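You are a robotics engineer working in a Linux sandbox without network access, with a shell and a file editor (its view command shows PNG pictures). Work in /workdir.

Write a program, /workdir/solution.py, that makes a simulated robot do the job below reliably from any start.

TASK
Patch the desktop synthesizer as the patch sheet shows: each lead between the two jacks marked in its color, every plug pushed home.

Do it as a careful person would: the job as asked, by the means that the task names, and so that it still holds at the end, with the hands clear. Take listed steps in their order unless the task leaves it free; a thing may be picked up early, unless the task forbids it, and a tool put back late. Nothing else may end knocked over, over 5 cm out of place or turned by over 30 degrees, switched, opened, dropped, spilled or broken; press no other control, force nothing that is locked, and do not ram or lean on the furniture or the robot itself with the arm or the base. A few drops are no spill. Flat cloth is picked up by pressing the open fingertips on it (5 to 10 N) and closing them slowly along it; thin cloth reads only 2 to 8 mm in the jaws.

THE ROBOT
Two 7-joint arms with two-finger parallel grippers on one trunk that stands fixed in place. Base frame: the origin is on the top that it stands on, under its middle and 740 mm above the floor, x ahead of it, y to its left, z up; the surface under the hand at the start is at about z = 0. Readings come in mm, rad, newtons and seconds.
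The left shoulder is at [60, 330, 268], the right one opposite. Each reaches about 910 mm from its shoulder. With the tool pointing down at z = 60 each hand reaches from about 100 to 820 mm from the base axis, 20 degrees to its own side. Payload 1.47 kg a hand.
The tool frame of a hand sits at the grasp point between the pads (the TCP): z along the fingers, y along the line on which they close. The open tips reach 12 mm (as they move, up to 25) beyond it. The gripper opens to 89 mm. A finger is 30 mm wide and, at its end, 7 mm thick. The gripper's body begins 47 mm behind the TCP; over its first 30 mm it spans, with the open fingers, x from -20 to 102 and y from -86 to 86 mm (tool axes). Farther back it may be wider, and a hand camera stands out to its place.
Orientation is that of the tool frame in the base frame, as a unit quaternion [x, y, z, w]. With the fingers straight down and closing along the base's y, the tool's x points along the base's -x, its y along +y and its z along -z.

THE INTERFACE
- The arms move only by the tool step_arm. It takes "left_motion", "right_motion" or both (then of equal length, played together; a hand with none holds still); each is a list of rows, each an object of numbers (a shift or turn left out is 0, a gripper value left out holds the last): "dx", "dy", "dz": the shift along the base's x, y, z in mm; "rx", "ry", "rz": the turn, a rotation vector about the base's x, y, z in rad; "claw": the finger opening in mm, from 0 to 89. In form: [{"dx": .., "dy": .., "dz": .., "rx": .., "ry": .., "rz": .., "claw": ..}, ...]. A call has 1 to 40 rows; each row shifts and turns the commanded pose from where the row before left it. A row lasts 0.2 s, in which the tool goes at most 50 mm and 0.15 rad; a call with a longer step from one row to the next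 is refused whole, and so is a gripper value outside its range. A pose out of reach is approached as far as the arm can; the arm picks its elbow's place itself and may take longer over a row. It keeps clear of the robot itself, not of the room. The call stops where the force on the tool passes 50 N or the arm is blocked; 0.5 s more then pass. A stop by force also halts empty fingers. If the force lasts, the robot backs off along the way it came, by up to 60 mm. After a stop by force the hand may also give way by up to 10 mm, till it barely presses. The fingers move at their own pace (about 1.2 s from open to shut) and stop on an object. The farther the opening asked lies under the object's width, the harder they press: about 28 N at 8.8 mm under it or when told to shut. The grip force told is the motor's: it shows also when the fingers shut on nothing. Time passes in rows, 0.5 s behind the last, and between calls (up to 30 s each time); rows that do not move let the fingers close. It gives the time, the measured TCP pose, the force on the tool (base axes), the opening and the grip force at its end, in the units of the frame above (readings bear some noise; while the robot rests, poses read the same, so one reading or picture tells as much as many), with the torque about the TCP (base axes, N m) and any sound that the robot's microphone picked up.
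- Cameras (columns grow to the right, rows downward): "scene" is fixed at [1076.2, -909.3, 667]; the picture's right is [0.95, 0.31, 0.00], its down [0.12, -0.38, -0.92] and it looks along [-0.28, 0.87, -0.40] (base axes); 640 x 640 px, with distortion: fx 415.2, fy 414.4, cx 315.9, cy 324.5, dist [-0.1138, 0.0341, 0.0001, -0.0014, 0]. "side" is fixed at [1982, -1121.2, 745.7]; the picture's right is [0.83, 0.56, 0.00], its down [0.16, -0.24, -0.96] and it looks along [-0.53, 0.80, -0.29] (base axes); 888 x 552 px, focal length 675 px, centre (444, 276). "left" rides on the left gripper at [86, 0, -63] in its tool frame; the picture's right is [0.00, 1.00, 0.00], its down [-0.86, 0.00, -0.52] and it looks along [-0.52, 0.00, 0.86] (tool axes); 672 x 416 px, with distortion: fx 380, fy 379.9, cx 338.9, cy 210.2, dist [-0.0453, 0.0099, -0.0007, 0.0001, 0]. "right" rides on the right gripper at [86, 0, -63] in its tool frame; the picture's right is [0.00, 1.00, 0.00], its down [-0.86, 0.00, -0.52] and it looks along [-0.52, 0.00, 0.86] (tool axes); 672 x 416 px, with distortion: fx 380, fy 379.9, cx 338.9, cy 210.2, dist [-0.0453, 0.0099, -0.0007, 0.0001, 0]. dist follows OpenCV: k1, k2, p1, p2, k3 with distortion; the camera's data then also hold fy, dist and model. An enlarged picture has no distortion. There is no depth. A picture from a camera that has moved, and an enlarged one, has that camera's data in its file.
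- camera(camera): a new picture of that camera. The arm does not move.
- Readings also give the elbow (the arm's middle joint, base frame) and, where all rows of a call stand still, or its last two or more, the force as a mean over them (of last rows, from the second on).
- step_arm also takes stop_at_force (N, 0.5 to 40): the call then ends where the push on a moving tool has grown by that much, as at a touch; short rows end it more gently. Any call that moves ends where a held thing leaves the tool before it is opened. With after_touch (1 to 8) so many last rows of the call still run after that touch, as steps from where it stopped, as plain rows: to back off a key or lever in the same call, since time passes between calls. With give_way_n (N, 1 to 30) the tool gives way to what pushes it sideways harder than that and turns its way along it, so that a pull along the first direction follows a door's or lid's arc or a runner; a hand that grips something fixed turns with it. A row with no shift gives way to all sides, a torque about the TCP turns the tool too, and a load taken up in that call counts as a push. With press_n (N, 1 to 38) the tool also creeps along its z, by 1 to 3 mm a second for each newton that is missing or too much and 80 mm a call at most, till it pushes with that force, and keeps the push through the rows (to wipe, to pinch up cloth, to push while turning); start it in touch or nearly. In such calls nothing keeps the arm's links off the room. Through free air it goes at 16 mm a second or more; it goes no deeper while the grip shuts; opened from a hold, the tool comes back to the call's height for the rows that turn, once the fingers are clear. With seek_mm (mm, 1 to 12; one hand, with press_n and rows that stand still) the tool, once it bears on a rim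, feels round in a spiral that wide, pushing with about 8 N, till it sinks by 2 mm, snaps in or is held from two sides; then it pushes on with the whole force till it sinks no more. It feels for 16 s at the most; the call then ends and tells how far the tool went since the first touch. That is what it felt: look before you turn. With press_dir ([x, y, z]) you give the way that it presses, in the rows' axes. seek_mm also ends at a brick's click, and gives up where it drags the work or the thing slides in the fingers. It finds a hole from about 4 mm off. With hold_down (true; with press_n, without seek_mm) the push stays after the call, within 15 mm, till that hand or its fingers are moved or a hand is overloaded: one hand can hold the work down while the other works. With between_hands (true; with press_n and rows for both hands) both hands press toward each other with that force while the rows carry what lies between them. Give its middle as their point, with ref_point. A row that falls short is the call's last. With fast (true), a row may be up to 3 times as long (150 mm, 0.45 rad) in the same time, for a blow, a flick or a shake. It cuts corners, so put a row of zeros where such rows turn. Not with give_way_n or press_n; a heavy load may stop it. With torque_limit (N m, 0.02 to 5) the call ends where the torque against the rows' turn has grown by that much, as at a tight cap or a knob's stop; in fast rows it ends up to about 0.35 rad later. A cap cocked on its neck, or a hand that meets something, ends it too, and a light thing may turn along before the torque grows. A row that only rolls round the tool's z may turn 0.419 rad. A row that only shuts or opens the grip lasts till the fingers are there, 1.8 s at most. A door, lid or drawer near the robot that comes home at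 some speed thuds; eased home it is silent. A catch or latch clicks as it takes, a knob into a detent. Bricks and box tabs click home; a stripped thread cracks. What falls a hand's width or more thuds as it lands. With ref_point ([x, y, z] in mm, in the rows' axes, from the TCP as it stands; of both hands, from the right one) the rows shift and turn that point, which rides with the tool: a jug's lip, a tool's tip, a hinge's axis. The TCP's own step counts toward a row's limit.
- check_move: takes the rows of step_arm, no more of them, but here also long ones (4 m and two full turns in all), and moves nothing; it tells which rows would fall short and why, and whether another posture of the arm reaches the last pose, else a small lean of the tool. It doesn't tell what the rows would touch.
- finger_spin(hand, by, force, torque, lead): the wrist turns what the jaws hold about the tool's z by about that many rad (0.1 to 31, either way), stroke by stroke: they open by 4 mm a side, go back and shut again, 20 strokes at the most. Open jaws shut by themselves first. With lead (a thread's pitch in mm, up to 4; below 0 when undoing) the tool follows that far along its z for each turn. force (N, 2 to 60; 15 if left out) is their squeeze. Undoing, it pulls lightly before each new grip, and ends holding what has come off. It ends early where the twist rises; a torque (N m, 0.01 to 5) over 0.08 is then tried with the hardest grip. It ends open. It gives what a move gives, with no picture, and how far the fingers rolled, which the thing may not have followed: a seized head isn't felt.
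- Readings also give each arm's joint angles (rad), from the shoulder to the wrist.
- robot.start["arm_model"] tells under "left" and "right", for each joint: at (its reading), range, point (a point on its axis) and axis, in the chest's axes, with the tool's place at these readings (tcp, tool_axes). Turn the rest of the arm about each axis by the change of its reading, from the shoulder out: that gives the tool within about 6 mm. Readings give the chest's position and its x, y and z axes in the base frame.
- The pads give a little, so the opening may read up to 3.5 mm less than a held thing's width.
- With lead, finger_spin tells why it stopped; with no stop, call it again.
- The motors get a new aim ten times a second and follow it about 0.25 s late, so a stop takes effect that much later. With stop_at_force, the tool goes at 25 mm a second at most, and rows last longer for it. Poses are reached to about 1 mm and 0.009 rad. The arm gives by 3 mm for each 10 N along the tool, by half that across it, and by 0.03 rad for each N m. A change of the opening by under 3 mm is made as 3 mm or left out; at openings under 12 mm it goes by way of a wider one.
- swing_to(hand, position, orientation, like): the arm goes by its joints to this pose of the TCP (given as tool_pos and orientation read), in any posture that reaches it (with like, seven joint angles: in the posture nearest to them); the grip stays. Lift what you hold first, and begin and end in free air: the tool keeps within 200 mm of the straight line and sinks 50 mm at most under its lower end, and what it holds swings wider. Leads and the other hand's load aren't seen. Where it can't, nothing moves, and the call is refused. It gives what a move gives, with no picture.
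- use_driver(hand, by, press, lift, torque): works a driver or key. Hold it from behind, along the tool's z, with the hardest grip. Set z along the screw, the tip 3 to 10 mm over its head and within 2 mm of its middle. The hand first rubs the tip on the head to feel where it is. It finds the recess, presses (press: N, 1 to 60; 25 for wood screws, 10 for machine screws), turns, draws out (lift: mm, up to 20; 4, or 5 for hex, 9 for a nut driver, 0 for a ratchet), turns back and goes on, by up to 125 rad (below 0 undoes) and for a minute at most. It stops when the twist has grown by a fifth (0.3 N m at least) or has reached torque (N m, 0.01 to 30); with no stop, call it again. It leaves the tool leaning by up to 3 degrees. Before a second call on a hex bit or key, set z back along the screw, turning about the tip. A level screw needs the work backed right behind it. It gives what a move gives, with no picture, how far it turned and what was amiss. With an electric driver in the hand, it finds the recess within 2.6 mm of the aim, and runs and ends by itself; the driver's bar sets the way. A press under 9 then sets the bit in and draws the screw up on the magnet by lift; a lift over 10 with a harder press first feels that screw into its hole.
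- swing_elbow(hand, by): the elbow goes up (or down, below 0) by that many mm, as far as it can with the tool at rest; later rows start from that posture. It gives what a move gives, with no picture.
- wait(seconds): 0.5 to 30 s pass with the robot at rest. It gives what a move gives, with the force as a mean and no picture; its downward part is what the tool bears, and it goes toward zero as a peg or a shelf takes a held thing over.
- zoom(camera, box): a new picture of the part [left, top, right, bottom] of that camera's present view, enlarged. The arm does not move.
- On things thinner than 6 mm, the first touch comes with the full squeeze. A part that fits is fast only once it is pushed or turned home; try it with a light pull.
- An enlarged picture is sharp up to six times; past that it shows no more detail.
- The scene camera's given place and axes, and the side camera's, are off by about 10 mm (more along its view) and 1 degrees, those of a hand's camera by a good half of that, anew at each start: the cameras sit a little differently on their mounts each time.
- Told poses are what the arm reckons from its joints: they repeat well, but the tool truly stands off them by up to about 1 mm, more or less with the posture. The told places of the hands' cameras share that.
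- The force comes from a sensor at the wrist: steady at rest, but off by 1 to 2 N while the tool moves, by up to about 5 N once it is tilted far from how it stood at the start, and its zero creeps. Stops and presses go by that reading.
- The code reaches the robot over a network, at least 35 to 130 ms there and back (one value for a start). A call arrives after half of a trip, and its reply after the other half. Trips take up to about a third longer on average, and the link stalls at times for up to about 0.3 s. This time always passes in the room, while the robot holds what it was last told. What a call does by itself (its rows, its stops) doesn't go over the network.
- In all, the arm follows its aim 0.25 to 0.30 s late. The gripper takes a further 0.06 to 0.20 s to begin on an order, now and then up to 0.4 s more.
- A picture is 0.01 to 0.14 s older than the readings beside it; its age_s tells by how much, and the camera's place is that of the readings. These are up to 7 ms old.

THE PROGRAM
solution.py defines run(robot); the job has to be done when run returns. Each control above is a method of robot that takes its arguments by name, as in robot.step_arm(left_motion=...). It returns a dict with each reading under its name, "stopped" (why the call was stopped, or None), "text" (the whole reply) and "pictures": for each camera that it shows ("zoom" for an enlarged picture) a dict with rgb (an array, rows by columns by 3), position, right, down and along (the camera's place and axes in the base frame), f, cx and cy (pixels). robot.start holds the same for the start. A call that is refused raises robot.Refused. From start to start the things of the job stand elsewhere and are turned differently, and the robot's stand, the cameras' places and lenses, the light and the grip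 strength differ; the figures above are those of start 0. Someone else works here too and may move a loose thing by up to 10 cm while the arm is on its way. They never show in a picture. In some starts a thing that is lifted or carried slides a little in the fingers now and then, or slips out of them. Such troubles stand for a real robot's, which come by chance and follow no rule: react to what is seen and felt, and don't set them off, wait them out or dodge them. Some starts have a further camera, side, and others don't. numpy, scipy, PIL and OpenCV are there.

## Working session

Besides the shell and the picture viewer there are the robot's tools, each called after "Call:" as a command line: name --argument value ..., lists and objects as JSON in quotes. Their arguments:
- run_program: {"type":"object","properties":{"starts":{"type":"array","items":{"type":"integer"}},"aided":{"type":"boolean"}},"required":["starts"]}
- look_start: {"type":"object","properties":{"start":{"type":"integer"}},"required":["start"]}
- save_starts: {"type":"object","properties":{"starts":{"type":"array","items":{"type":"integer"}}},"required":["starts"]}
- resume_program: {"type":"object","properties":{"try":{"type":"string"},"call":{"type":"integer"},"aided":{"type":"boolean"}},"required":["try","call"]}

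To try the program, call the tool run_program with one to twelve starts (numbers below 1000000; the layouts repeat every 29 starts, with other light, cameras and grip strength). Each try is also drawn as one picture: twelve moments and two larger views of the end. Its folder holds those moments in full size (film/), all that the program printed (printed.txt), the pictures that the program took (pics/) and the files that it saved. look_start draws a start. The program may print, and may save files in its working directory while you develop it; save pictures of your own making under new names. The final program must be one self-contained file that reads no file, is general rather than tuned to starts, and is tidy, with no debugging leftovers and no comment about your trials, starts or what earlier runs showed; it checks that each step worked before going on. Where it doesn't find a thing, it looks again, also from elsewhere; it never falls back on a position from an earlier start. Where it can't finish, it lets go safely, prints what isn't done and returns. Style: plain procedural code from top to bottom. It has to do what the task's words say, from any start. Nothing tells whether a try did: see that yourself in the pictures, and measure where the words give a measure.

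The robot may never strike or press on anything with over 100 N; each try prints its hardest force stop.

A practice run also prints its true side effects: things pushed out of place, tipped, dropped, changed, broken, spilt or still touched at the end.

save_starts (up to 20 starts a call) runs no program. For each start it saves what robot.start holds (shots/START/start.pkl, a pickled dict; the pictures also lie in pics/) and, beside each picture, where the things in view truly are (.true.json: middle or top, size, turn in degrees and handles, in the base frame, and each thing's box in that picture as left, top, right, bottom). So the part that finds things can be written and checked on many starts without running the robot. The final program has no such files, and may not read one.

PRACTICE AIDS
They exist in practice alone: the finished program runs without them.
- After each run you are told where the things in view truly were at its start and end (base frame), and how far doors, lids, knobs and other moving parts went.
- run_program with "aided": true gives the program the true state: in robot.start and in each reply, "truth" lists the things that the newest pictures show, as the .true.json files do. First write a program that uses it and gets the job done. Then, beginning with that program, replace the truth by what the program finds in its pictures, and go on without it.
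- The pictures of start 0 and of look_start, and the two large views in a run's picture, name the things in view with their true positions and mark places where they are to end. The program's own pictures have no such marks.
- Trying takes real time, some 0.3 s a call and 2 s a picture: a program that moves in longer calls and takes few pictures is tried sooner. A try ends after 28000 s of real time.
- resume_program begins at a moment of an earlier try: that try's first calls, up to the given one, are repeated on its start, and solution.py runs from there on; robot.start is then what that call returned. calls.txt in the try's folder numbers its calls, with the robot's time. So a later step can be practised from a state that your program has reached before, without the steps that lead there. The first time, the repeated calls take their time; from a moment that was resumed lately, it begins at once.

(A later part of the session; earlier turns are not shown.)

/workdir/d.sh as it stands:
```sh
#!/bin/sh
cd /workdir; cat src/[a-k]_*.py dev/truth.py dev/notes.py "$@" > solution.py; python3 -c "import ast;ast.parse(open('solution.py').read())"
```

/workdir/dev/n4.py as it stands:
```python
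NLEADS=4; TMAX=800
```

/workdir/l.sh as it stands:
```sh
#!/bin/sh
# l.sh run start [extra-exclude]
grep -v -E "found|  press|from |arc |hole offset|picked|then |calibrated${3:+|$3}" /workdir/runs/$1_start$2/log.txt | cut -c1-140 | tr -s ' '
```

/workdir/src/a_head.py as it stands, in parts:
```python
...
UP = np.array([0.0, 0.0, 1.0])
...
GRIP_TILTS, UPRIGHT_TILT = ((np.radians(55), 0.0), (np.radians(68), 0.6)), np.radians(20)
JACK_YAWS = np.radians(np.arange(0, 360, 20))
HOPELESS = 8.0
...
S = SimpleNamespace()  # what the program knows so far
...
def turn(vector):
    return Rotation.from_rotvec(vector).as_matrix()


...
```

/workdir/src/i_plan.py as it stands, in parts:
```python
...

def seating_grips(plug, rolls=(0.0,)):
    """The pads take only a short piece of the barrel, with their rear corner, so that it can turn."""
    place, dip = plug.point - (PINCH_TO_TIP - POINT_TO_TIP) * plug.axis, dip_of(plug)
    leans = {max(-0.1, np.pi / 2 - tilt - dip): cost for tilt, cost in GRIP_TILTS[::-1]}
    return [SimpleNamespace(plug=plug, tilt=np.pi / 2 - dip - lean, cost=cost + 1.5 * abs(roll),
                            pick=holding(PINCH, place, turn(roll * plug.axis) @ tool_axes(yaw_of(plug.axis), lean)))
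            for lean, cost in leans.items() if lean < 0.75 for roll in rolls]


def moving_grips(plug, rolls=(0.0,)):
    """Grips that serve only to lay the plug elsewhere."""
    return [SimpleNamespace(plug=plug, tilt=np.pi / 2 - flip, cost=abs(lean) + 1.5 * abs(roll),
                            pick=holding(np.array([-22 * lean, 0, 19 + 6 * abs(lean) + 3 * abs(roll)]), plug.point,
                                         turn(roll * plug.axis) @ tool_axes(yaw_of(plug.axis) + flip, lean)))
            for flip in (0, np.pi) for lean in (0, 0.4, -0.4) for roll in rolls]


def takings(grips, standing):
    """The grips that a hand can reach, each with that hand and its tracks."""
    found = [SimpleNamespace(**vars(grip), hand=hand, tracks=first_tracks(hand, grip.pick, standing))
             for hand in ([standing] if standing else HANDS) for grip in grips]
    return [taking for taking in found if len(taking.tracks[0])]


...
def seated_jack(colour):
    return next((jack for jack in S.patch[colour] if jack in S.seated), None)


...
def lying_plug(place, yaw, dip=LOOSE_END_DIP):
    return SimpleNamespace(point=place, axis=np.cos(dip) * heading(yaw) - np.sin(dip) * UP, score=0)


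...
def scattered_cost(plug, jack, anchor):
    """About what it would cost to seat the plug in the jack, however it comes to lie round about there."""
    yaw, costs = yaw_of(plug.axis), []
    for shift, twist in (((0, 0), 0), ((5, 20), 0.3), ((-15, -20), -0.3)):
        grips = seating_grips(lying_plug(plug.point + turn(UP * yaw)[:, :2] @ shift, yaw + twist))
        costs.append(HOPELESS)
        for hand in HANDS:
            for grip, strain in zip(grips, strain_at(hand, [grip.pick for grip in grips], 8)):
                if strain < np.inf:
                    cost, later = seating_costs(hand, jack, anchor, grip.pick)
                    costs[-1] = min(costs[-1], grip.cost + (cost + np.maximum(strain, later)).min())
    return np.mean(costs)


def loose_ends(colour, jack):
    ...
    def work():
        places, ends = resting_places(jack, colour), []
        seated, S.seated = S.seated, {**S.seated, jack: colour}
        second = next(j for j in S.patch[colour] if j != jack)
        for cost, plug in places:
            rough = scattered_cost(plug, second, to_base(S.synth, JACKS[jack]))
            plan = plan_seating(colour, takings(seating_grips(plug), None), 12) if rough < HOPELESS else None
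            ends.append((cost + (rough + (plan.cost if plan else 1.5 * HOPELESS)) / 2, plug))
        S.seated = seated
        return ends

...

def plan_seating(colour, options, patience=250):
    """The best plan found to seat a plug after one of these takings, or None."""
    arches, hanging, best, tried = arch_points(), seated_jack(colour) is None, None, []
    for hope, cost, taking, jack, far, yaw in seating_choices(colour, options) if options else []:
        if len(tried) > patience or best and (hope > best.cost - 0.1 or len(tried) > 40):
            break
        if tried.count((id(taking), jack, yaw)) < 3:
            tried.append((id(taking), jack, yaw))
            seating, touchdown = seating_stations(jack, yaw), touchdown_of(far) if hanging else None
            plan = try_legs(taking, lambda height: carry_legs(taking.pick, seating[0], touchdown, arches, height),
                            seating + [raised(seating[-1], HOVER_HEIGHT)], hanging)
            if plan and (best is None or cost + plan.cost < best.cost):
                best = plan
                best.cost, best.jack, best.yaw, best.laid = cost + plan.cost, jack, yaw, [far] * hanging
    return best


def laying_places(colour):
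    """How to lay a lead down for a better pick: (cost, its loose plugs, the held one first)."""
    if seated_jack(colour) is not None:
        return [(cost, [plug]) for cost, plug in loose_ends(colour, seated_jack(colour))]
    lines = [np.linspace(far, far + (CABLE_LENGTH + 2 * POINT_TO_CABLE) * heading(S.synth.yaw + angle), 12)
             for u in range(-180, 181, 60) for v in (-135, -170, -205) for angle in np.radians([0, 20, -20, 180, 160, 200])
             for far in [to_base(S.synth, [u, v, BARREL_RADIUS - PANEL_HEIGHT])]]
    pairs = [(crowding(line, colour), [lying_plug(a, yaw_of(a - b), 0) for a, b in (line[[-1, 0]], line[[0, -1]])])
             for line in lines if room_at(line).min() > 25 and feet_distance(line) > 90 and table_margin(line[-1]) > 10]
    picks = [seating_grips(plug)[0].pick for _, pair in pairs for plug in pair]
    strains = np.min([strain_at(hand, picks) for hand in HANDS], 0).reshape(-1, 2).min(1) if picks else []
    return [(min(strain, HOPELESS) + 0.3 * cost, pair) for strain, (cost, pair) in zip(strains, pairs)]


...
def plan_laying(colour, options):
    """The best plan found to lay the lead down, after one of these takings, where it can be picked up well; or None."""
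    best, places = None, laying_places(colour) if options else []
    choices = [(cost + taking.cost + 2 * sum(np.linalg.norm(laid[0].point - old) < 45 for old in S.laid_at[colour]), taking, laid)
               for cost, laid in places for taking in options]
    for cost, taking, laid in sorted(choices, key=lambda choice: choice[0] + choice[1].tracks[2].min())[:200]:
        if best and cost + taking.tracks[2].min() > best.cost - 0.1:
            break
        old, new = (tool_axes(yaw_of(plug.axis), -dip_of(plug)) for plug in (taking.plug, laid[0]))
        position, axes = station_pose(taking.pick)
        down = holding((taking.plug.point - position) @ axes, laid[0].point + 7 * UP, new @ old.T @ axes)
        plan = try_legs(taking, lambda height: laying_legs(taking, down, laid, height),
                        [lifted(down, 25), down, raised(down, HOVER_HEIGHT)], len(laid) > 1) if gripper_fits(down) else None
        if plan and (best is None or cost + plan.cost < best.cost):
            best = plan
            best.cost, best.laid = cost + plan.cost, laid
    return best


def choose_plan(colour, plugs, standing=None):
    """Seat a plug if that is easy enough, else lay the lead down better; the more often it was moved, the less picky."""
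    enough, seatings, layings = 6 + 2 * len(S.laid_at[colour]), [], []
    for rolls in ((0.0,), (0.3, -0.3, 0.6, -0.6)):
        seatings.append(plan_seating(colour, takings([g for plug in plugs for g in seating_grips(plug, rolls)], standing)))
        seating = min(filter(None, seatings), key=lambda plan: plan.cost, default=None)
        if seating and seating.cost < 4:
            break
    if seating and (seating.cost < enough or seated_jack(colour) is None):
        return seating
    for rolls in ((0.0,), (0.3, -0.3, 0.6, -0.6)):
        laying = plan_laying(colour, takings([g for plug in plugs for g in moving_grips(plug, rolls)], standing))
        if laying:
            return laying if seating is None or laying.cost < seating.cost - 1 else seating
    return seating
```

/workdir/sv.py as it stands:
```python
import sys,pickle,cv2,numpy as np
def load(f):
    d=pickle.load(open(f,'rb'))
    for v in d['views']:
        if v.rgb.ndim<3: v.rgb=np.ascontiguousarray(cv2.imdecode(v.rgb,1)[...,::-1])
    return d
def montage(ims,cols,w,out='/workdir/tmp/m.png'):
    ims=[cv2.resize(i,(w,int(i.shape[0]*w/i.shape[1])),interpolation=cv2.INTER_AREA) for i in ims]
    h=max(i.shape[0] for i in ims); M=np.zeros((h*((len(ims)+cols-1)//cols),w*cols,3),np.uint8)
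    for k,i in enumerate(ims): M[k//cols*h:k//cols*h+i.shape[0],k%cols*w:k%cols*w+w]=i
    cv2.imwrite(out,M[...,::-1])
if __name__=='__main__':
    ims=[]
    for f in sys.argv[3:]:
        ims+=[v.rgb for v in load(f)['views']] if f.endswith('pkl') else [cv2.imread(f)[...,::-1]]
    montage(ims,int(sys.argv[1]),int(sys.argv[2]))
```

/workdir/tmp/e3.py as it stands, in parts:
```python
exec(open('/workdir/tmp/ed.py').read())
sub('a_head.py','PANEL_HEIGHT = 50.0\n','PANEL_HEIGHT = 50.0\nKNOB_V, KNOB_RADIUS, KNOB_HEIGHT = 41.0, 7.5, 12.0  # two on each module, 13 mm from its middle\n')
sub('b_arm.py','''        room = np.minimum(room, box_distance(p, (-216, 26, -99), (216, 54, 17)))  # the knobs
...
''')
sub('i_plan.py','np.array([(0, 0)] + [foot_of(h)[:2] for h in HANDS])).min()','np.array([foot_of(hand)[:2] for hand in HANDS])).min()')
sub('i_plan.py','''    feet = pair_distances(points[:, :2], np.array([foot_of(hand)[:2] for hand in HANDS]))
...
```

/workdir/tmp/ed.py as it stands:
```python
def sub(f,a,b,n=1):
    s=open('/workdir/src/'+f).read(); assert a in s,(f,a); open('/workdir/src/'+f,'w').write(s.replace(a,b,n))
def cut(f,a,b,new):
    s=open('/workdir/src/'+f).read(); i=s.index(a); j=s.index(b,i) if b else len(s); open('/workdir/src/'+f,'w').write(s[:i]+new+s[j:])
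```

```bash
cd /workdir; cat > tmp/e4.py <<'EOF'
exec(open('/workdir/tmp/ed.py').read())
f='i_plan.py'
sub(f,'grips = seating_grips(lying_plug(plug.point + turn(UP * yaw)[:, :2] @ shift, yaw + twist))','grips = seating_grips(lying_plug(plug.point + turn(UP * yaw)[:, :2] @ shift, yaw + twist), ROLLS[:3])')
sub(f,'''            plan = plan_seating(colour, takings(seating_grips(plug), None), 12) if rough < HOPELESS else None
''','''            plan = best_seating(colour, [plug], None, 30) if rough < HOPELESS else None
''')
sub(f,'def plan_seating(colour, options, patience=250):','def plan_seating(colour, options, patience):')
sub(f,'def laying_places','''def best_seating(colour, plugs, standing, patience):
    """Rolled grips are tried only where the straight ones give no easy plan."""
    plans = []
    for rolls in (ROLLS[:1], ROLLS[1:3], ROLLS[3:]):
        if not any(plan and plan.cost < 1.5 + 4 * abs(rolls[0]) for plan in plans):
            grips = [grip for plug in plugs for grip in seating_grips(plug, rolls)]
            plans.append(plan_seating(colour, takings(grips, standing), patience))
    return min(filter(None, plans), key=lambda plan: plan.cost, default=None)


def laying_places''')
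cut(f,'    enough, seatings, layings','        laying = plan_laying','''    seating = best_seating(colour, plugs, standing, 250)
    if seating and (seating.cost < 6 + 2 * len(S.laid_at[colour]) or seated_jack(colour) is None):
        return seating
    for rolls in (ROLLS[:1], ROLLS[1:]):
''')
sub(f,'def seating_grips(plug, rolls=(0.0,)):','def seating_grips(plug, rolls):')
sub(f,'def moving_grips(plug, rolls=(0.0,)):','def moving_grips(plug, rolls):')
sub(f,'seating_grips(plug)[0].pick','seating_grips(plug, ROLLS[:1])[0].pick')
sub('a_head.py','JACK_YAWS = ','ROLLS = (0.0, 0.3, -0.3, 0.6, -0.6)  # of a grip round the plug\nJACK_YAWS = ')
EOF
python3 tmp/e4.py; ./b.sh dev/truth.py; python3 tmp/t8.py 12 > tmp/o1.txt 2>&1 & (python3 tmp/t8.py 1 > tmp/o2.txt 2>&1); wait; cat tmp/o1.txt tmp/o2.txt | sed 's/array//g; s/  */ /g'; ls runs | grep 016
```

```text
Traceback (most recent call last):
 File "/workdir/tmp/t8.py", line 9, in <module>
 d=pickle.load(open(f'/workdir/runs/016_start{s}/views/survey.pkl','rb'))
 ~~~~^^^^^^^^^^^^^^^^^^^^^^^^^^^^^^^^^^^^^^^^^^^^^^^^^^^^^
FileNotFoundError: [Errno 2] No such file or directory: '/workdir/runs/016_start12/views/survey.pkl'
start 1 feet [-530.5 -140.4 128. -184. ]
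whi r j18 7.6 t68 r17 yaw 160 H 345 rest [ 13 -130 -41] -140 6s | l j15 1.8 t68 r16 yaw -140 H 135 0s
blu r j11 7.7 t55 r0 yaw 60 H 345 rest [-148 -132 -41] -150 7s | move left 6.23 roll 0.0 [([-148., -132.])] 4s | l j17 7.1 t68 r0 yaw 160 H 213 1s
pur l j13 3.8 t55 r0 yaw 160 H 345 rest [ -68 -157 -41] -130 6s | l j12 0.2 t55 r0 yaw -120 H 172 0s
pin r j14 4.4 t68 r-17 yaw 80 H 470 rest [ -73 -162 -41] -140 6s | l j9 0.7 t55 r0 yaw -120 H 135 0s
gre r j7 4.3 t55 r0 yaw 60 H 345 rest [-294 -130 -41] -160 6s | r j10 2.1 t68 r0 yaw 160 H 225 0s
yel r j3 5.5 t68 r-17 yaw 60 H 470 rest [-289 -162 -41] -140 4s | l j8 1.8 t55 r0 yaw 20 H 217 0s
ora r j5 4.0 t55 r0 yaw 20 H 345 rest [-257 -130 -41] -140 7s | r j4 1.0 t55 r0 yaw -140 H 172 0s
red r j2 2.0 t55 r0 yaw 20 H 345 rest [-311 -130 -41] -140 8s | r j1 0.5 t55 r0 yaw -140 H 135 0s
016_start0
016_start1
016_start10
016_start11
016_start13
016_start14
016_start2
016_start4
016_start5
016_start6
016_start7
016_start8
```

```bash
cd /workdir; cat > tmp/e5.py <<'EOF'
exec(open('/workdir/tmp/ed.py').read())
f='i_plan.py'
cut(f,'    choices = [(cost + taking.cost + 2 * sum','    for cost, taking, laid in sorted','''    before = S.laid_at[colour] + [plug.point for plug in S.lying[colour]]
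    choices = [(cost + taking.cost + 2 * sum(np.linalg.norm(laid[0].point - old) < 45 for old in before), taking, laid)
               for cost, laid in places for taking in options]
''')
EOF
python3 tmp/e5.py; echo "HANG=4" > dev/hang.py; ./d.sh dev/n4.py dev/few.py dev/hang.py
```

```text
(no output)
```

Call:
run_program --starts '[1,4,5]' --aided true

```text
start 1: the program ran to its end; ended at 830 s after 662 calls; force stops 0; side effects: none; picture: runs/023_start1/film.png
truly, at the start (base frame, mm): red mini lead middle [151.0, 140.0, 11.0]; red mini plug middle [-2.0, 148.0, 14.0], turned 84.0 degrees; red mini plug middle [304.0, 131.0, 14.0], turned -96.0 degrees; orange mini lead middle [155.0, 203.0, 11.0]; orange mini plug middle [1.0, 212.0, 14.0], turned 84.0 degrees; orange mini plug middle [308.0, 195.0, 14.0], turned -96.0 degrees; yellow mini lead middle [169.0, -490.0, 11.0]; yellow mini plug middle [15.0, -485.0, 14.0], turned 86.0 degrees; yellow mini plug middle [322.0, -495.0, 14.0], turned -94.0 degrees; green mini lead middle [153.0, 172.0, 11.0]; green mini plug middle [0.0, 180.0, 14.0], turned 84.0 degrees; green mini plug middle [306.0, 163.0, 14.0], turned -96.0 degrees; blue mini lead middle [167.0, -554.0, 11.0]; blue mini plug middle [13.0, -549.0, 14.0], turned 86.0 degrees; blue mini plug middle [320.0, -559.0, 14.0], turned -94.0 degrees; purple mini lead middle [149.0, 108.0, 11.0]
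truly, at the end (base frame, mm): red mini lead middle [151.0, 140.0, 11.0]; red mini plug middle [-2.0, 148.0, 14.0], turned 84.0 degrees; red mini plug middle [304.0, 131.0, 14.0], turned -96.0 degrees; orange mini lead middle [155.0, 203.0, 11.0]; orange mini plug middle [1.0, 212.0, 14.0], turned 84.0 degrees; orange mini plug middle [308.0, 195.0, 14.0], turned -96.0 degrees; yellow mini lead middle [168.0, -494.0, 10.0]; yellow mini plug middle [14.0, -485.0, 14.0], turned 85.0 degrees; yellow mini plug middle [321.0, -495.0, 14.0], turned -87.0 degrees; green mini lead middle [153.0, 172.0, 11.0]; green mini plug middle [0.0, 180.0, 14.0], turned 84.0 degrees; green mini plug middle [306.0, 163.0, 14.0], turned -96.0 degrees; blue mini lead middle [130.0, -177.0, 67.0]; blue mini plug middle [26.0, -88.0, 7.0], turned -44.0 degrees; blue mini plug middle [213.0, -230.0, 57.0], turned 154.0 degrees; purple mini lead middle [149.0, 108.0, 11.0]

start 4: the program ran to its end; ended at 879 s after 773 calls; force stops 0; side effects: skiff lead red is still touched; picture: runs/023_start4/film.png
truly, at the start (base frame, mm): red mini lead middle [142.0, 440.0, 11.0]; red mini plug middle [-12.0, 439.0, 14.0], turned 88.0 degrees; red mini plug middle [295.0, 440.0, 14.0], turned -93.0 degrees; orange mini lead middle [142.0, 504.0, 11.0]; orange mini plug middle [-12.0, 503.0, 14.0], turned 88.0 degrees; orange mini plug middle [295.0, 504.0, 14.0], turned -92.0 degrees; yellow mini lead middle [165.0, -184.0, 11.0]; yellow mini plug middle [11.0, -184.0, 14.0], turned 88.0 degrees; yellow mini plug middle [318.0, -184.0, 14.0], turned -92.0 degrees; green mini lead middle [142.0, 472.0, 11.0]; green mini plug middle [-12.0, 471.0, 14.0], turned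 88.0 degrees; green mini plug middle [295.0, 472.0, 14.0], turned -92.0 degrees; blue mini lead middle [165.0, -248.0, 11.0]; blue mini plug middle [11.0, -248.0, 14.0], turned 88.0 degrees; blue mini plug middle [318.0, -248.0, 14.0], turned -92.0 degrees; purple mini lead middle [142.0, 408.0, 11.0]
truly, at the end (base frame, mm): red mini lead middle [158.0, 324.0, 56.0]; red mini plug middle [209.0, 318.0, 57.0], turned -127.0 degrees; red mini plug middle [91.0, 234.0, 9.0], turned 129.0 degrees; orange mini lead middle [177.0, 146.0, 70.0]; orange mini plug middle [49.0, 103.0, 8.0], turned 42.0 degrees; orange mini plug middle [258.0, 202.0, 58.0], turned -118.0 degrees; yellow mini lead middle [165.0, -184.0, 11.0]; yellow mini plug middle [11.0, -184.0, 14.0], turned 88.0 degrees; yellow mini plug middle [318.0, -184.0, 14.0], turned -92.0 degrees; green mini lead middle [142.0, 472.0, 11.0]; green mini plug middle [-12.0, 471.0, 14.0], turned 88.0 degrees; green mini plug middle [295.0, 472.0, 14.0], turned -92.0 degrees; blue mini lead middle [165.0, -248.0, 11.0]; blue mini plug middle [11.0, -248.0, 14.0], turned 88.0 degrees; blue mini plug middle [318.0, -248.0, 14.0], turned -92.0 degrees; purple mini lead middle [142.0, 408.0, 11.0]

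start 5: the program ran to its end; ended at 832 s after 690 calls; force stops 0; side effects: none; picture: runs/023_start5/film.png
truly, at the start (base frame, mm): red mini lead middle [483.0, -295.0, 11.0]; red mini plug middle [637.0, -297.0, 14.0], turned -93.0 degrees; red mini plug middle [330.0, -294.0, 14.0], turned 87.0 degrees; orange mini lead middle [482.0, -359.0, 11.0]; orange mini plug middle [636.0, -361.0, 14.0], turned -93.0 degrees; orange mini plug middle [329.0, -358.0, 14.0], turned 87.0 degrees; yellow mini lead middle [485.0, 334.0, 11.0]; yellow mini plug middle [638.0, 334.0, 14.0], turned -92.0 degrees; yellow mini plug middle [332.0, 334.0, 14.0], turned 88.0 degrees; green mini lead middle [483.0, -327.0, 11.0]; green mini plug middle [636.0, -329.0, 14.0], turned -93.0 degrees; green mini plug middle [329.0, -326.0, 14.0], turned 87.0 degrees; blue mini lead middle [485.0, 398.0, 11.0]; blue mini plug middle [638.0, 398.0, 14.0], turned -92.0 degrees; blue mini plug middle [332.0, 398.0, 14.0], turned 88.0 degrees; purple mini lead middle [484.0, -263.0, 11.0]
truly, at the end (base frame, mm): red mini lead middle [434.0, -138.0, 130.0]; red mini plug middle [398.0, -121.0, 57.0], turned -69.0 degrees; red mini plug middle [460.0, -178.0, 57.0], turned 71.0 degrees; orange mini lead middle [419.0, -133.0, 116.0]; orange mini plug middle [401.0, -67.0, 57.0], turned -75.0 degrees; orange mini plug middle [462.0, -124.0, 57.0], turned 170.0 degrees; yellow mini lead middle [385.0, -62.0, 126.0]; yellow mini plug middle [403.0, -13.0, 57.0], turned 156.0 degrees; yellow mini plug middle [431.0, -100.0, 57.0], turned -108.0 degrees; green mini lead middle [469.0, -34.0, 69.0]; green mini plug middle [581.0, -110.0, 8.0], turned 117.0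 degrees; green mini plug middle [406.0, 41.0, 57.0], turned -73.0 degrees; blue mini lead middle [485.0, 398.0, 11.0]; blue mini plug middle [639.0, 398.0, 14.0], turned -92.0 degrees; blue mini plug middle [331.0, 398.0, 14.0], turned 88.0 degrees; purple mini lead middle [484.0, -263.0, 11.0]
```

```bash
cd /workdir; for s in 5 1 4; do echo == $s; ./l.sh 023 $s 'touch |pin |caught True| == ' | sed 's/array//g'; done
```

```text
== 5
 174.5 plan red r j1 1.8 t55 r0 yaw 160 H 345 rest [ -14 -164 -41] -30
 202.2 seen 0.95 [-320.9 61.9 -36.4] yaw 91 dip -5 off 0 err [-1.2 -0.5 0.1] 5 deg
 231.1 hang [[-70, -14, -242], [-81, 5, -241], [-76, 12, -242], [-67, 1, -243]]
 240.3 far [ 19. -197. -44.] tilt 90
 273.8 far [ -5. -180. -43.] tilt 73
 273.8 plan red r j2 0.6 t55 r0 yaw 20 H 135 
 286.6 seen 0.97 [ -9.5 -176.5 -41.4] yaw -36 dip 15 off 13 err [ 0.3 0.1 -0.2] 0 deg
 338.5 plan orange r j5 2.5 t55 r0 yaw 20 H 345 rest [-230 -157 -41] -130
 358.6 seen 0.93 [-375.9 -231.3 -36.5] yaw -87 dip -3 off 2 err [-1.3 -0. 0. ] 3 deg
 383.3 hang [[-69, -11, -234], [-64, 16, -234], [-67, 23, -233], [-72, 4, -234]]
 393.1 far [-246. -196. -43.] tilt 80
 423.4 far [-234. -173. -42.] tilt 73
 423.4 plan orange r j4 0.6 t55 r0 yaw -100 H 135 
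 434.6 seen 0.97 [-231.1 -168.3 -40. ] yaw -114 dip 16 off 11 err [0.4 0.7 0.2] 1 deg
 482.7 plan yellow l j8 3.3 t55 r-17 yaw 160 H 345 rest [ 100 -157 -41] -50
 507.7 seen 0.93 [ 318.6 -204.2 -36. ] yaw -87 dip -2 off 0 err [-0.8 0.1 0.5] 2 deg
 515.4 touched at [-0.1 -0.2 3.9]
 531.9 hang [[-75, 11, -246], [-69, -21, -246], [-70, -23, -246], [-76, 5, -246]]
 541.5 far [ 131. -198. -43.] tilt 78
 555.3 STOP stopped in row 3 (left hand): the held thing left the tool; the commanded pose is now the measured one
 562.0 stuck T tilt 90 [-28.9 7.9 34.2] z56 F [-0.7 1.6 3.6] w0.0
 565.4 sideways [-0.8 0. ]
 568.4 The yellow lead: the fingers hold no plug (0.0 mm)
 590.1 plan yellow r j8 2.0 t55 r0 yaw -20 H 345 rest [-176 -157 -41] -130
 606.4 seen 0.88 [-8.8 9.6 5.2] yaw 175 dip -2 off 0 err [-1.7 0.1 -0.3] 2 deg
 630.8 hang [[-52, 15, -229], [-62, 7, -229], [-64, 35, -228], [-51, 40, -228]]
 641.5 far [-151. -123. -32.] tilt 27
 675.3 far [-155. -140. -38.] tilt 58
 675.3 plan yellow r j3 1.1 t55 r0 yaw -60 H 225 
 685.1 seen 0.94 [-153.3 -134.5 -34.1] yaw -97 dip 33 off 32 err [-0.2 0.5 0.4] 2 deg
 731.1 stuck T tilt 2 [-8.9 -0. 30.4] z63 F [ 3.4 -0.1 1.3] w11.2
 734.0 sideways [-4.3 0.6]
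 738.2 regrip T tilt 2 [ 4.5 0.4 28.3] z63 F [ 0.2 -1.4 0.4] w11.2
 750.3 plan green r j10 1.3 t55 r0 yaw 20 H 345 rest [-122 -157 -41] -130
 768.6 seen 0.95 [-352.6 60.3 -34.6] yaw 90 dip -8 off 2 err [-2.2 -0.8 1.9] 8 deg
 789.3 hang [[-87, -27, -235], [-74, -1, -238], [-60, 22, -238], [-66, 16, -239]]
 799.0 far [-140. -195. -43.] tilt 76
 832.3 far [-127. -174. -42.] tilt 73
 832.3 enough
== 1
 164.5 plan white r j18 7.5 t68 r17 yaw 160 H 345 rest [ 13 -130 -41] -140
 188.9 seen 0.91 [276.7 63.6 -33.7] yaw 83 dip -7 off 2 
 197.8 touched at [ 0.8 -0.6 2. ]
 215.1 hang []
 241.4 STOP stopped in row 4 (right hand): the held thing left the tool; the commanded pose is now the measured one
 250.6 stuck F [ 0.6 -0.5 0.8] w0.0
 253.5 sideways [-0.2 0.4]
 256.4 The white lead: the fingers hold no plug (0.0 mm)
 279.6 plan white l j15 3.9 t30 r0 yaw 60 H 345 rest [-132 -130 -41] -160
 311.9 seen 0.79 [72.2 7.4 -3.4] yaw -14 dip 57 off 56 
 311.9 plan white r j18 7.7 t68 r17 yaw 160 H 345 rest [ 13 -130 -41] -140
 337.1 seen 0.85 [299.5 31.7 -34.4] yaw 119 dip -1 off 1 
 345.4 touched at [-0.7 -0.3 1.2]
 362.3 hang []
 391.2 STOP stopped in row 4 (right hand): the held thing left the tool; the commanded pose is now the measured one
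 400.6 stuck F [0.7 0.1 0. ] w0.0
 403.8 sideways [-0.2 -0.1]
 406.5 The white lead: the fingers hold no plug (0.0 mm)
 429.5 plan white r j18 7.4 t68 r17 yaw 160 H 345 rest [ 13 -130 -41] -140
 440.8 seen 0.86 [277.1 6.9 -34.8] yaw 119 dip -2 off 1 
 440.8 plan white r j18 7.4 t68 r17 yaw 160 H 345 rest [ 13 -130 -41] -140
 451.4 touched at [ 0.3 -0.6 2.5]
 468.0 hang []
 512.4 plan white l j15 1.8 t68 r16 yaw -140 H 135 
 534.8 seen 0.87 [ 65.1 -116.1 -41.5] yaw -179 dip -9 off 53 
 534.8 The white lead: no way to take a plug of the white lead
 552.2 The white lead: no way to take a plug of the white lead
 569.8 The white lead: no way to take a plug of the white lead
 592.6 The white lead: no way to take a plug of the white lead
 604.3 The white lead: no way to take a plug of the white lead
 609.1 plan blue r j11 10.2 t55 r0 yaw 60 H 470 rest [-148 -132 -41] -150
 637.3 seen 0.88 [371.9 53.7 -35.7] yaw 84 dip -1 off 1 err [-1.2 0.8 0.8] 1 deg
 664.9 hang [[-77, -12, -235], [-59, -1, -236], [-51, 7, -236], [-54, 15, -236]]
 674.4 far [-159. -153. -44.] tilt 90
 703.5 far [-158. -145. -43.] tilt 80
 703.5 plan blue move left 9.25 roll 0.0 [([-100., -189.])]
 737.7 seen 0.87 [-151.9 -143.6 -42.6] yaw -159 dip 14 off 12 err [ 0.4 0.6 -0.8] 3 deg
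 756.1 far [-114. -201. -43.] tilt 75
 756.1 plan blue move left 8.22 roll 0.0 [([-148., -132.])]
 772.8 seen 0.83 [-110.1 -198.3 -43.4] yaw -139 dip 15 off 13 err [ 1.6 0.6 -2. ] 1 deg
 791.8 far [-157. -135. -43.] tilt 76
 791.8 plan blue move left 11.25 roll 0.0 [([-100., -189.])]
 808.7 seen 0.88 [-150.4 -134.9 -41.6] yaw -173 dip 18 off 4 err [-0.5 0.5 -0.1] 4 deg
 830.3 far [-115. -202. -43.] tilt 74
 830.3 enough
== 4
 193.2 plan red l j2 4.6 t68 r-17 yaw 160 H 345 rest [ -8 -157 -41] -50
 221.4 seen 0.95 [-330.9 4.7 -35.7] yaw 97 dip -2 off 0 err [-1.6 -0.5 0.8] 2 deg
 228.7 touched at [-0.1 -0.6 3.3]
 245.2 hang [[-55, -28, -246], [-78, -16, -245], [-93, -2, -244], [-92, 14, -243]]
 254.8 far [ 21. -196. -43.] tilt 77
 270.0 STOP stopped in row 4 (left hand): the held thing left the tool; the commanded pose is now the measured one
 279.2 stuck F [ 0.2 -0. 0.3] w0.0
 282.4 sideways [0. 0.]
 285.2 The red lead: the fingers hold no plug (0.0 mm)
 319.8 plan red r j1 2.2 t55 r0 yaw 40 H 345 rest [ -14 -164 -41] -30
 330.2 seen 0.99 [ 32.8 -206.9 -41.6] yaw -68 dip 19 off 3 err [ 0.8 -0. 0.1] 7 deg
 358.5 hang [[-66, -26, -232], [-65, -26, -232], [-68, -17, -233], [-72, -8, -233]]
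 370.9 far [-104. -166. -43.] tilt 95
 405.7 far [-101. -162. -41.] tilt 98
 405.7 plan red r j2 0.6 t55 r0 yaw -40 H 135 
 430.2 seen 0.76 [-103.9 -159.1 -36.4] yaw -51 dip 49 off 90 err [3.3 0.7 5.5] 58 deg
 430.2 plan red r j2 2.1 t46 r-21 yaw -20 H 135 
 456.1 The red lead: the fingers hold no plug (0.0 mm)
 477.1 The red lead: no way to take a plug of the red lead
 491.5 The red lead: no way to take a plug of the red lead
 526.5 The red lead: no way to take a plug of the red lead
 664.6 plan red move right 2.35 roll -0.3 [([ -14., -164.])]
 707.3 The red lead: no free way for the right arm
 724.3 plan red move right 2.36 roll -0.3 [([ -14., -164.])]
 739.6 seen 0.98 [-106.7 -157.6 -42.4] yaw -37 dip -17 off 0 err [-0.6 -0.8 -0.5] 9 deg
 773.0 The red lead: the fingers hold no plug (0.0 mm)
 776.5 plan orange l j5 3.9 t68 r0 yaw 160 H 470 rest [ 16 -178 -41] -60
 809.6 seen 0.87 [-394.5 -4.4 -35.9] yaw 98 dip -1 off 2 err [-1.9 -0.4 0.6] 1 deg
 835.9 hang [[-70, 15, -243], [-55, 10, -244], [-48, 3, -244], [-54, -3, -244]]
 845.6 far [ 43. -196. -43.] tilt 76
 878.5 far [ 35. -185. -42.] tilt 72
 878.5 enough
```

```bash
cd /workdir; sed -n '/ 507.7/,/ 568.4/p' runs/023_start5/log.txt | cut -c1-130 | tr -s ' '; sed -n '/ 221.4/,/ 272/p' runs/023_start4/log.txt | cut -c1-130 | tr -s ' ' | head -20; sed -n '/ 685.1/,/ 750.3/p' runs/023_start5/log.txt | cut -c1-130 | tr -s ' '
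```

```text
 507.7 seen 0.93 [ 318.6 -204.2 -36. ] yaw -87 dip -2 off 0 err [-0.8 0.1 0.5] 2 deg
 507.7 then l j8 3.5 t68 r-17 yaw 160 H 345 rest [ 100 -157 -41] -50
 515.4 touched at [-0.1 -0.2 3.9]
 517.7 picked T tilt 90 [-0.8 -0.7 31.6] z14 F [1.4 0.2 0.3] w10.4
 531.9 hang [[-75, 11, -246], [-69, -21, -246], [-70, -23, -246], [-76, 5, -246]]
 541.5 far [ 131. -198. -43.] tilt 78
 543.5 hole offset [-0.4 0.3 0. ] 1
 548.3 touch 26.6 T tilt 47 [-1.5 -0.8 30.8] z65 F [-0.1 0.1 0.5] w9.9
 548.3 pin 1.41 [16.2 -1.1 38.4]
 553.9 arc [-19.7 0.5 23.9] T tilt 49 [-1.3 -0.2 31.1] z62 F [-4.2 1.5 4.3] w9.7
 555.3 arc [-16.4 -0.2 26.3] T tilt 43 [-2.1 -0.2 32.9] z63 F [-6. 0.5 6.4] w9.2
 555.3 STOP stopped in row 3 (left hand): the held thing left the tool; the commanded pose is now the measured one
 556.4 arc [-11.2 1.4 25.3] T tilt 90 [-11.5 7.5 42.8] z56 F [0.1 0.2 0. ] w0.0
 557.9 arc [-7.1 1. 20.9] T tilt 90 [-16.9 7.8 40.1] z56 F [-0.3 0.3 0.2] w0.0
 559.4 arc [-3.1 1.1 16.3] T tilt 90 [-22.3 7.8 37.2] z56 F [-0.3 0.3 0.4] w0.0
 560.9 arc [ 0.2 1.2 12.1] T tilt 90 [-26.8 7.7 34.4] z56 F [-0.2 0.4 0.3] w0.0
 562.0 arc [ 2.1 1. 11.3] T tilt 90 [-28.9 7.9 34.2] z56 F [-0.7 1.6 3.6] w0.0
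 562.0 caught True sunk 22.24
 562.0 from -1.71
 562.0 stuck T tilt 90 [-28.9 7.9 34.2] z56 F [-0.7 1.6 3.6] w0.0
 565.4 sideways [-0.8 0. ]
 568.4 The yellow lead: the fingers hold no plug (0.0 mm)
 221.4 seen 0.95 [-330.9 4.7 -35.7] yaw 97 dip -2 off 0 err [-1.6 -0.5 0.8] 2 deg
 221.4 then l j2 4.5 t68 r-17 yaw 160 H 345 rest [ -8 -157 -41] -50
 228.7 touched at [-0.1 -0.6 3.3]
 230.7 picked T tilt 90 [-0.8 -0.2 31.3] z14 F [-0.4 -0.4 0. ] w10.4
 245.2 hang [[-55, -28, -246], [-78, -16, -245], [-93, -2, -244], [-92, 14, -243]]
 254.8 far [ 21. -196. -43.] tilt 77
 256.7 hole offset [-0. -0.4 0. ] 1
 261.7 touch 26.6 T tilt 51 [ 0.1 -0.1 30.3] z65 F [ 0. -0.6 0.2] w9.9
 261.7 pin 2.27 [16.5 -0.8 38.4]
 267.1 arc [-19.2 1.1 25.3] T tilt 48 [-0.4 0.1 31.2] z63 F [-8.3 -1.2 7.2] w9.9
 268.5 arc [-14.4 2.1 28.9] T tilt 40 [-2.3 -1. 33.6] z65 F [-5.6 -1.1 6.7] w9.6
 270.0 arc [-9.8 1.8 31.6] T tilt 33 [-4.3 -0.7 35.1] z67 F [-4.1 -0.7 6.3] w8.8
 270.0 STOP stopped in row 4 (left hand): the held thing left the tool; the commanded pose is now the measured one
 271.4 arc [-5.8 0.8 32.3] F [-0.2 -0.4 0.5] w0.0
 272.9 arc [-1.7 1.1 28.7] F [ 0.2 -0.5 0.1] w0.0
 685.1 seen 0.94 [-153.3 -134.5 -34.1] yaw -97 dip 33 off 32 err [-0.2 0.5 0.4] 2 deg
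 685.1 then r j3 0.9 t55 r0 yaw -60 H 225 
 694.5 picked T tilt 58 [-1.6 1. 28.8] z12 F [ 0.3 -0.1 0. ] w12.0
 702.6 hole offset [-0.1 -0.3 0. ] 1
 707.6 touch 26.7 T tilt 37 [-1.3 0.5 28.8] z67 F [0.4 0.2 0.3] w12.0
 707.6 pin 1.91 [14.2 0.5 39.4]
 713.2 arc [-17.1 -1. 25.6] T tilt 36 [-1.5 0.5 28.7] z66 F [-4.6 1.1 5.2] w12.0
 714.6 arc [-13.2 -1.1 27.9] T tilt 28 [-2.5 0.6 30.5] z67 F [-6.5 2. 6.7] w12.0
 716.1 arc [-8.5 -1. 30. ] T tilt 19 [-3.6 0.1 31. ] z69 F [-2.9 1.3 3.4] w11.6
 717.6 arc [-4.8 -1.3 30.9] T tilt 13 [-5. 0.5 31.4] z70 F [-4.8 2.3 3.9] w11.2
 719.1 arc [-0.8 -1.1 31.5] T tilt 5 [-6.4 0.3 32.6] z70 F [-4.5 2.5 3.4] w11.2
 720.5 arc [ 1.4 -1.5 31.7] T tilt 2 [-7.1 0.2 33.1] z70 F [-4.3 2.6 3.7] w11.2
 720.5 caught True sunk 0.66
 720.5 from 18.72
 721.4 press 18.81 [-3.1 -3.4 6.6] False
 722.2 press 18.73 [-2.2 -3.1 9.7] False
 723.0 press 18.77 [-2.9 -2.1 15.3] False
 723.8 press 18.70 [-2.9 -2.1 18.8] False
 724.6 press 18.65 [-1.8 -1.9 21.5] False
 725.4 press 18.31 [-1.2 -1.6 24.6] False
 726.2 press 18.07 [-0.5 -0.1 27. ] False
 727.0 press 17.88 [ 0.1 -0.7 27.3] False
 727.8 press 17.27 [ 0.5 0.2 28.2] False
 728.6 press 17.04 [ 1.2 -0.3 28.7] False
 729.5 press 16.94 [ 0.9 0.4 28.7] False
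 730.3 press 16.44 [ 1.3 0.8 29.3] False
 731.1 stuck T tilt 2 [-8.9 -0. 30.4] z63 F [ 3.4 -0.1 1.3] w11.2
 734.0 sideways [-4.3 0.6]
 738.2 regrip T tilt 2 [ 4.5 0.4 28.3] z63 F [ 0.2 -1.4 0.4] w11.2
 738.2 from 11.23
 739.1 press 11.23 [-2.4 0.2 4.8] False
 739.9 press 11.11 [-2.3 -0.1 8.2] False
 740.7 press 10.54 [-3.5 -0.9 11.6] False
 741.5 press 9.71 [-3.4 -0.9 15.4] False
 742.3 press 9.27 [-2.7 -0.6 17.4] False
 743.1 press 8.68 [-4. -1.6 21.5] False
 743.9 press 4.70 [-1.3 -0.2 16.5] True
 750.3 == yellow 6 real 1737 cpu 57
```

```bash
cd /workdir; ls runs/023_start1/*.jpg runs/023_start4/*.jpg | xargs -n1 basename | tr '\n' ' '; python3 sv.py 3 600 runs/023_start1/s0256*.jpg runs/023_start1/s0512*.jpg runs/023_start1/s0703*.jpg runs/023_start4/s0285*.jpg runs/023_start4/s0405*.jpg runs/023_start4/s0773*.jpg
```

```text
s0256_fail_white.jpg s0406_fail_white.jpg s0512_white.jpg s0534_fail_white.jpg s0552_fail_white.jpg s0569_fail_white.jpg s0592_fail_white.jpg s0604_fail_white.jpg s0703_blue.jpg s0756_blue.jpg s0791_blue.jpg s0830_blue.jpg s0285_fail_red.jpg s0405_red.jpg s0456_fail_red.jpg s0477_fail_red.jpg s0491_fail_red.jpg s0526_fail_red.jpg s0707_fail_red.jpg s0773_fail_red.jpg s0878_orange.jpg 
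```

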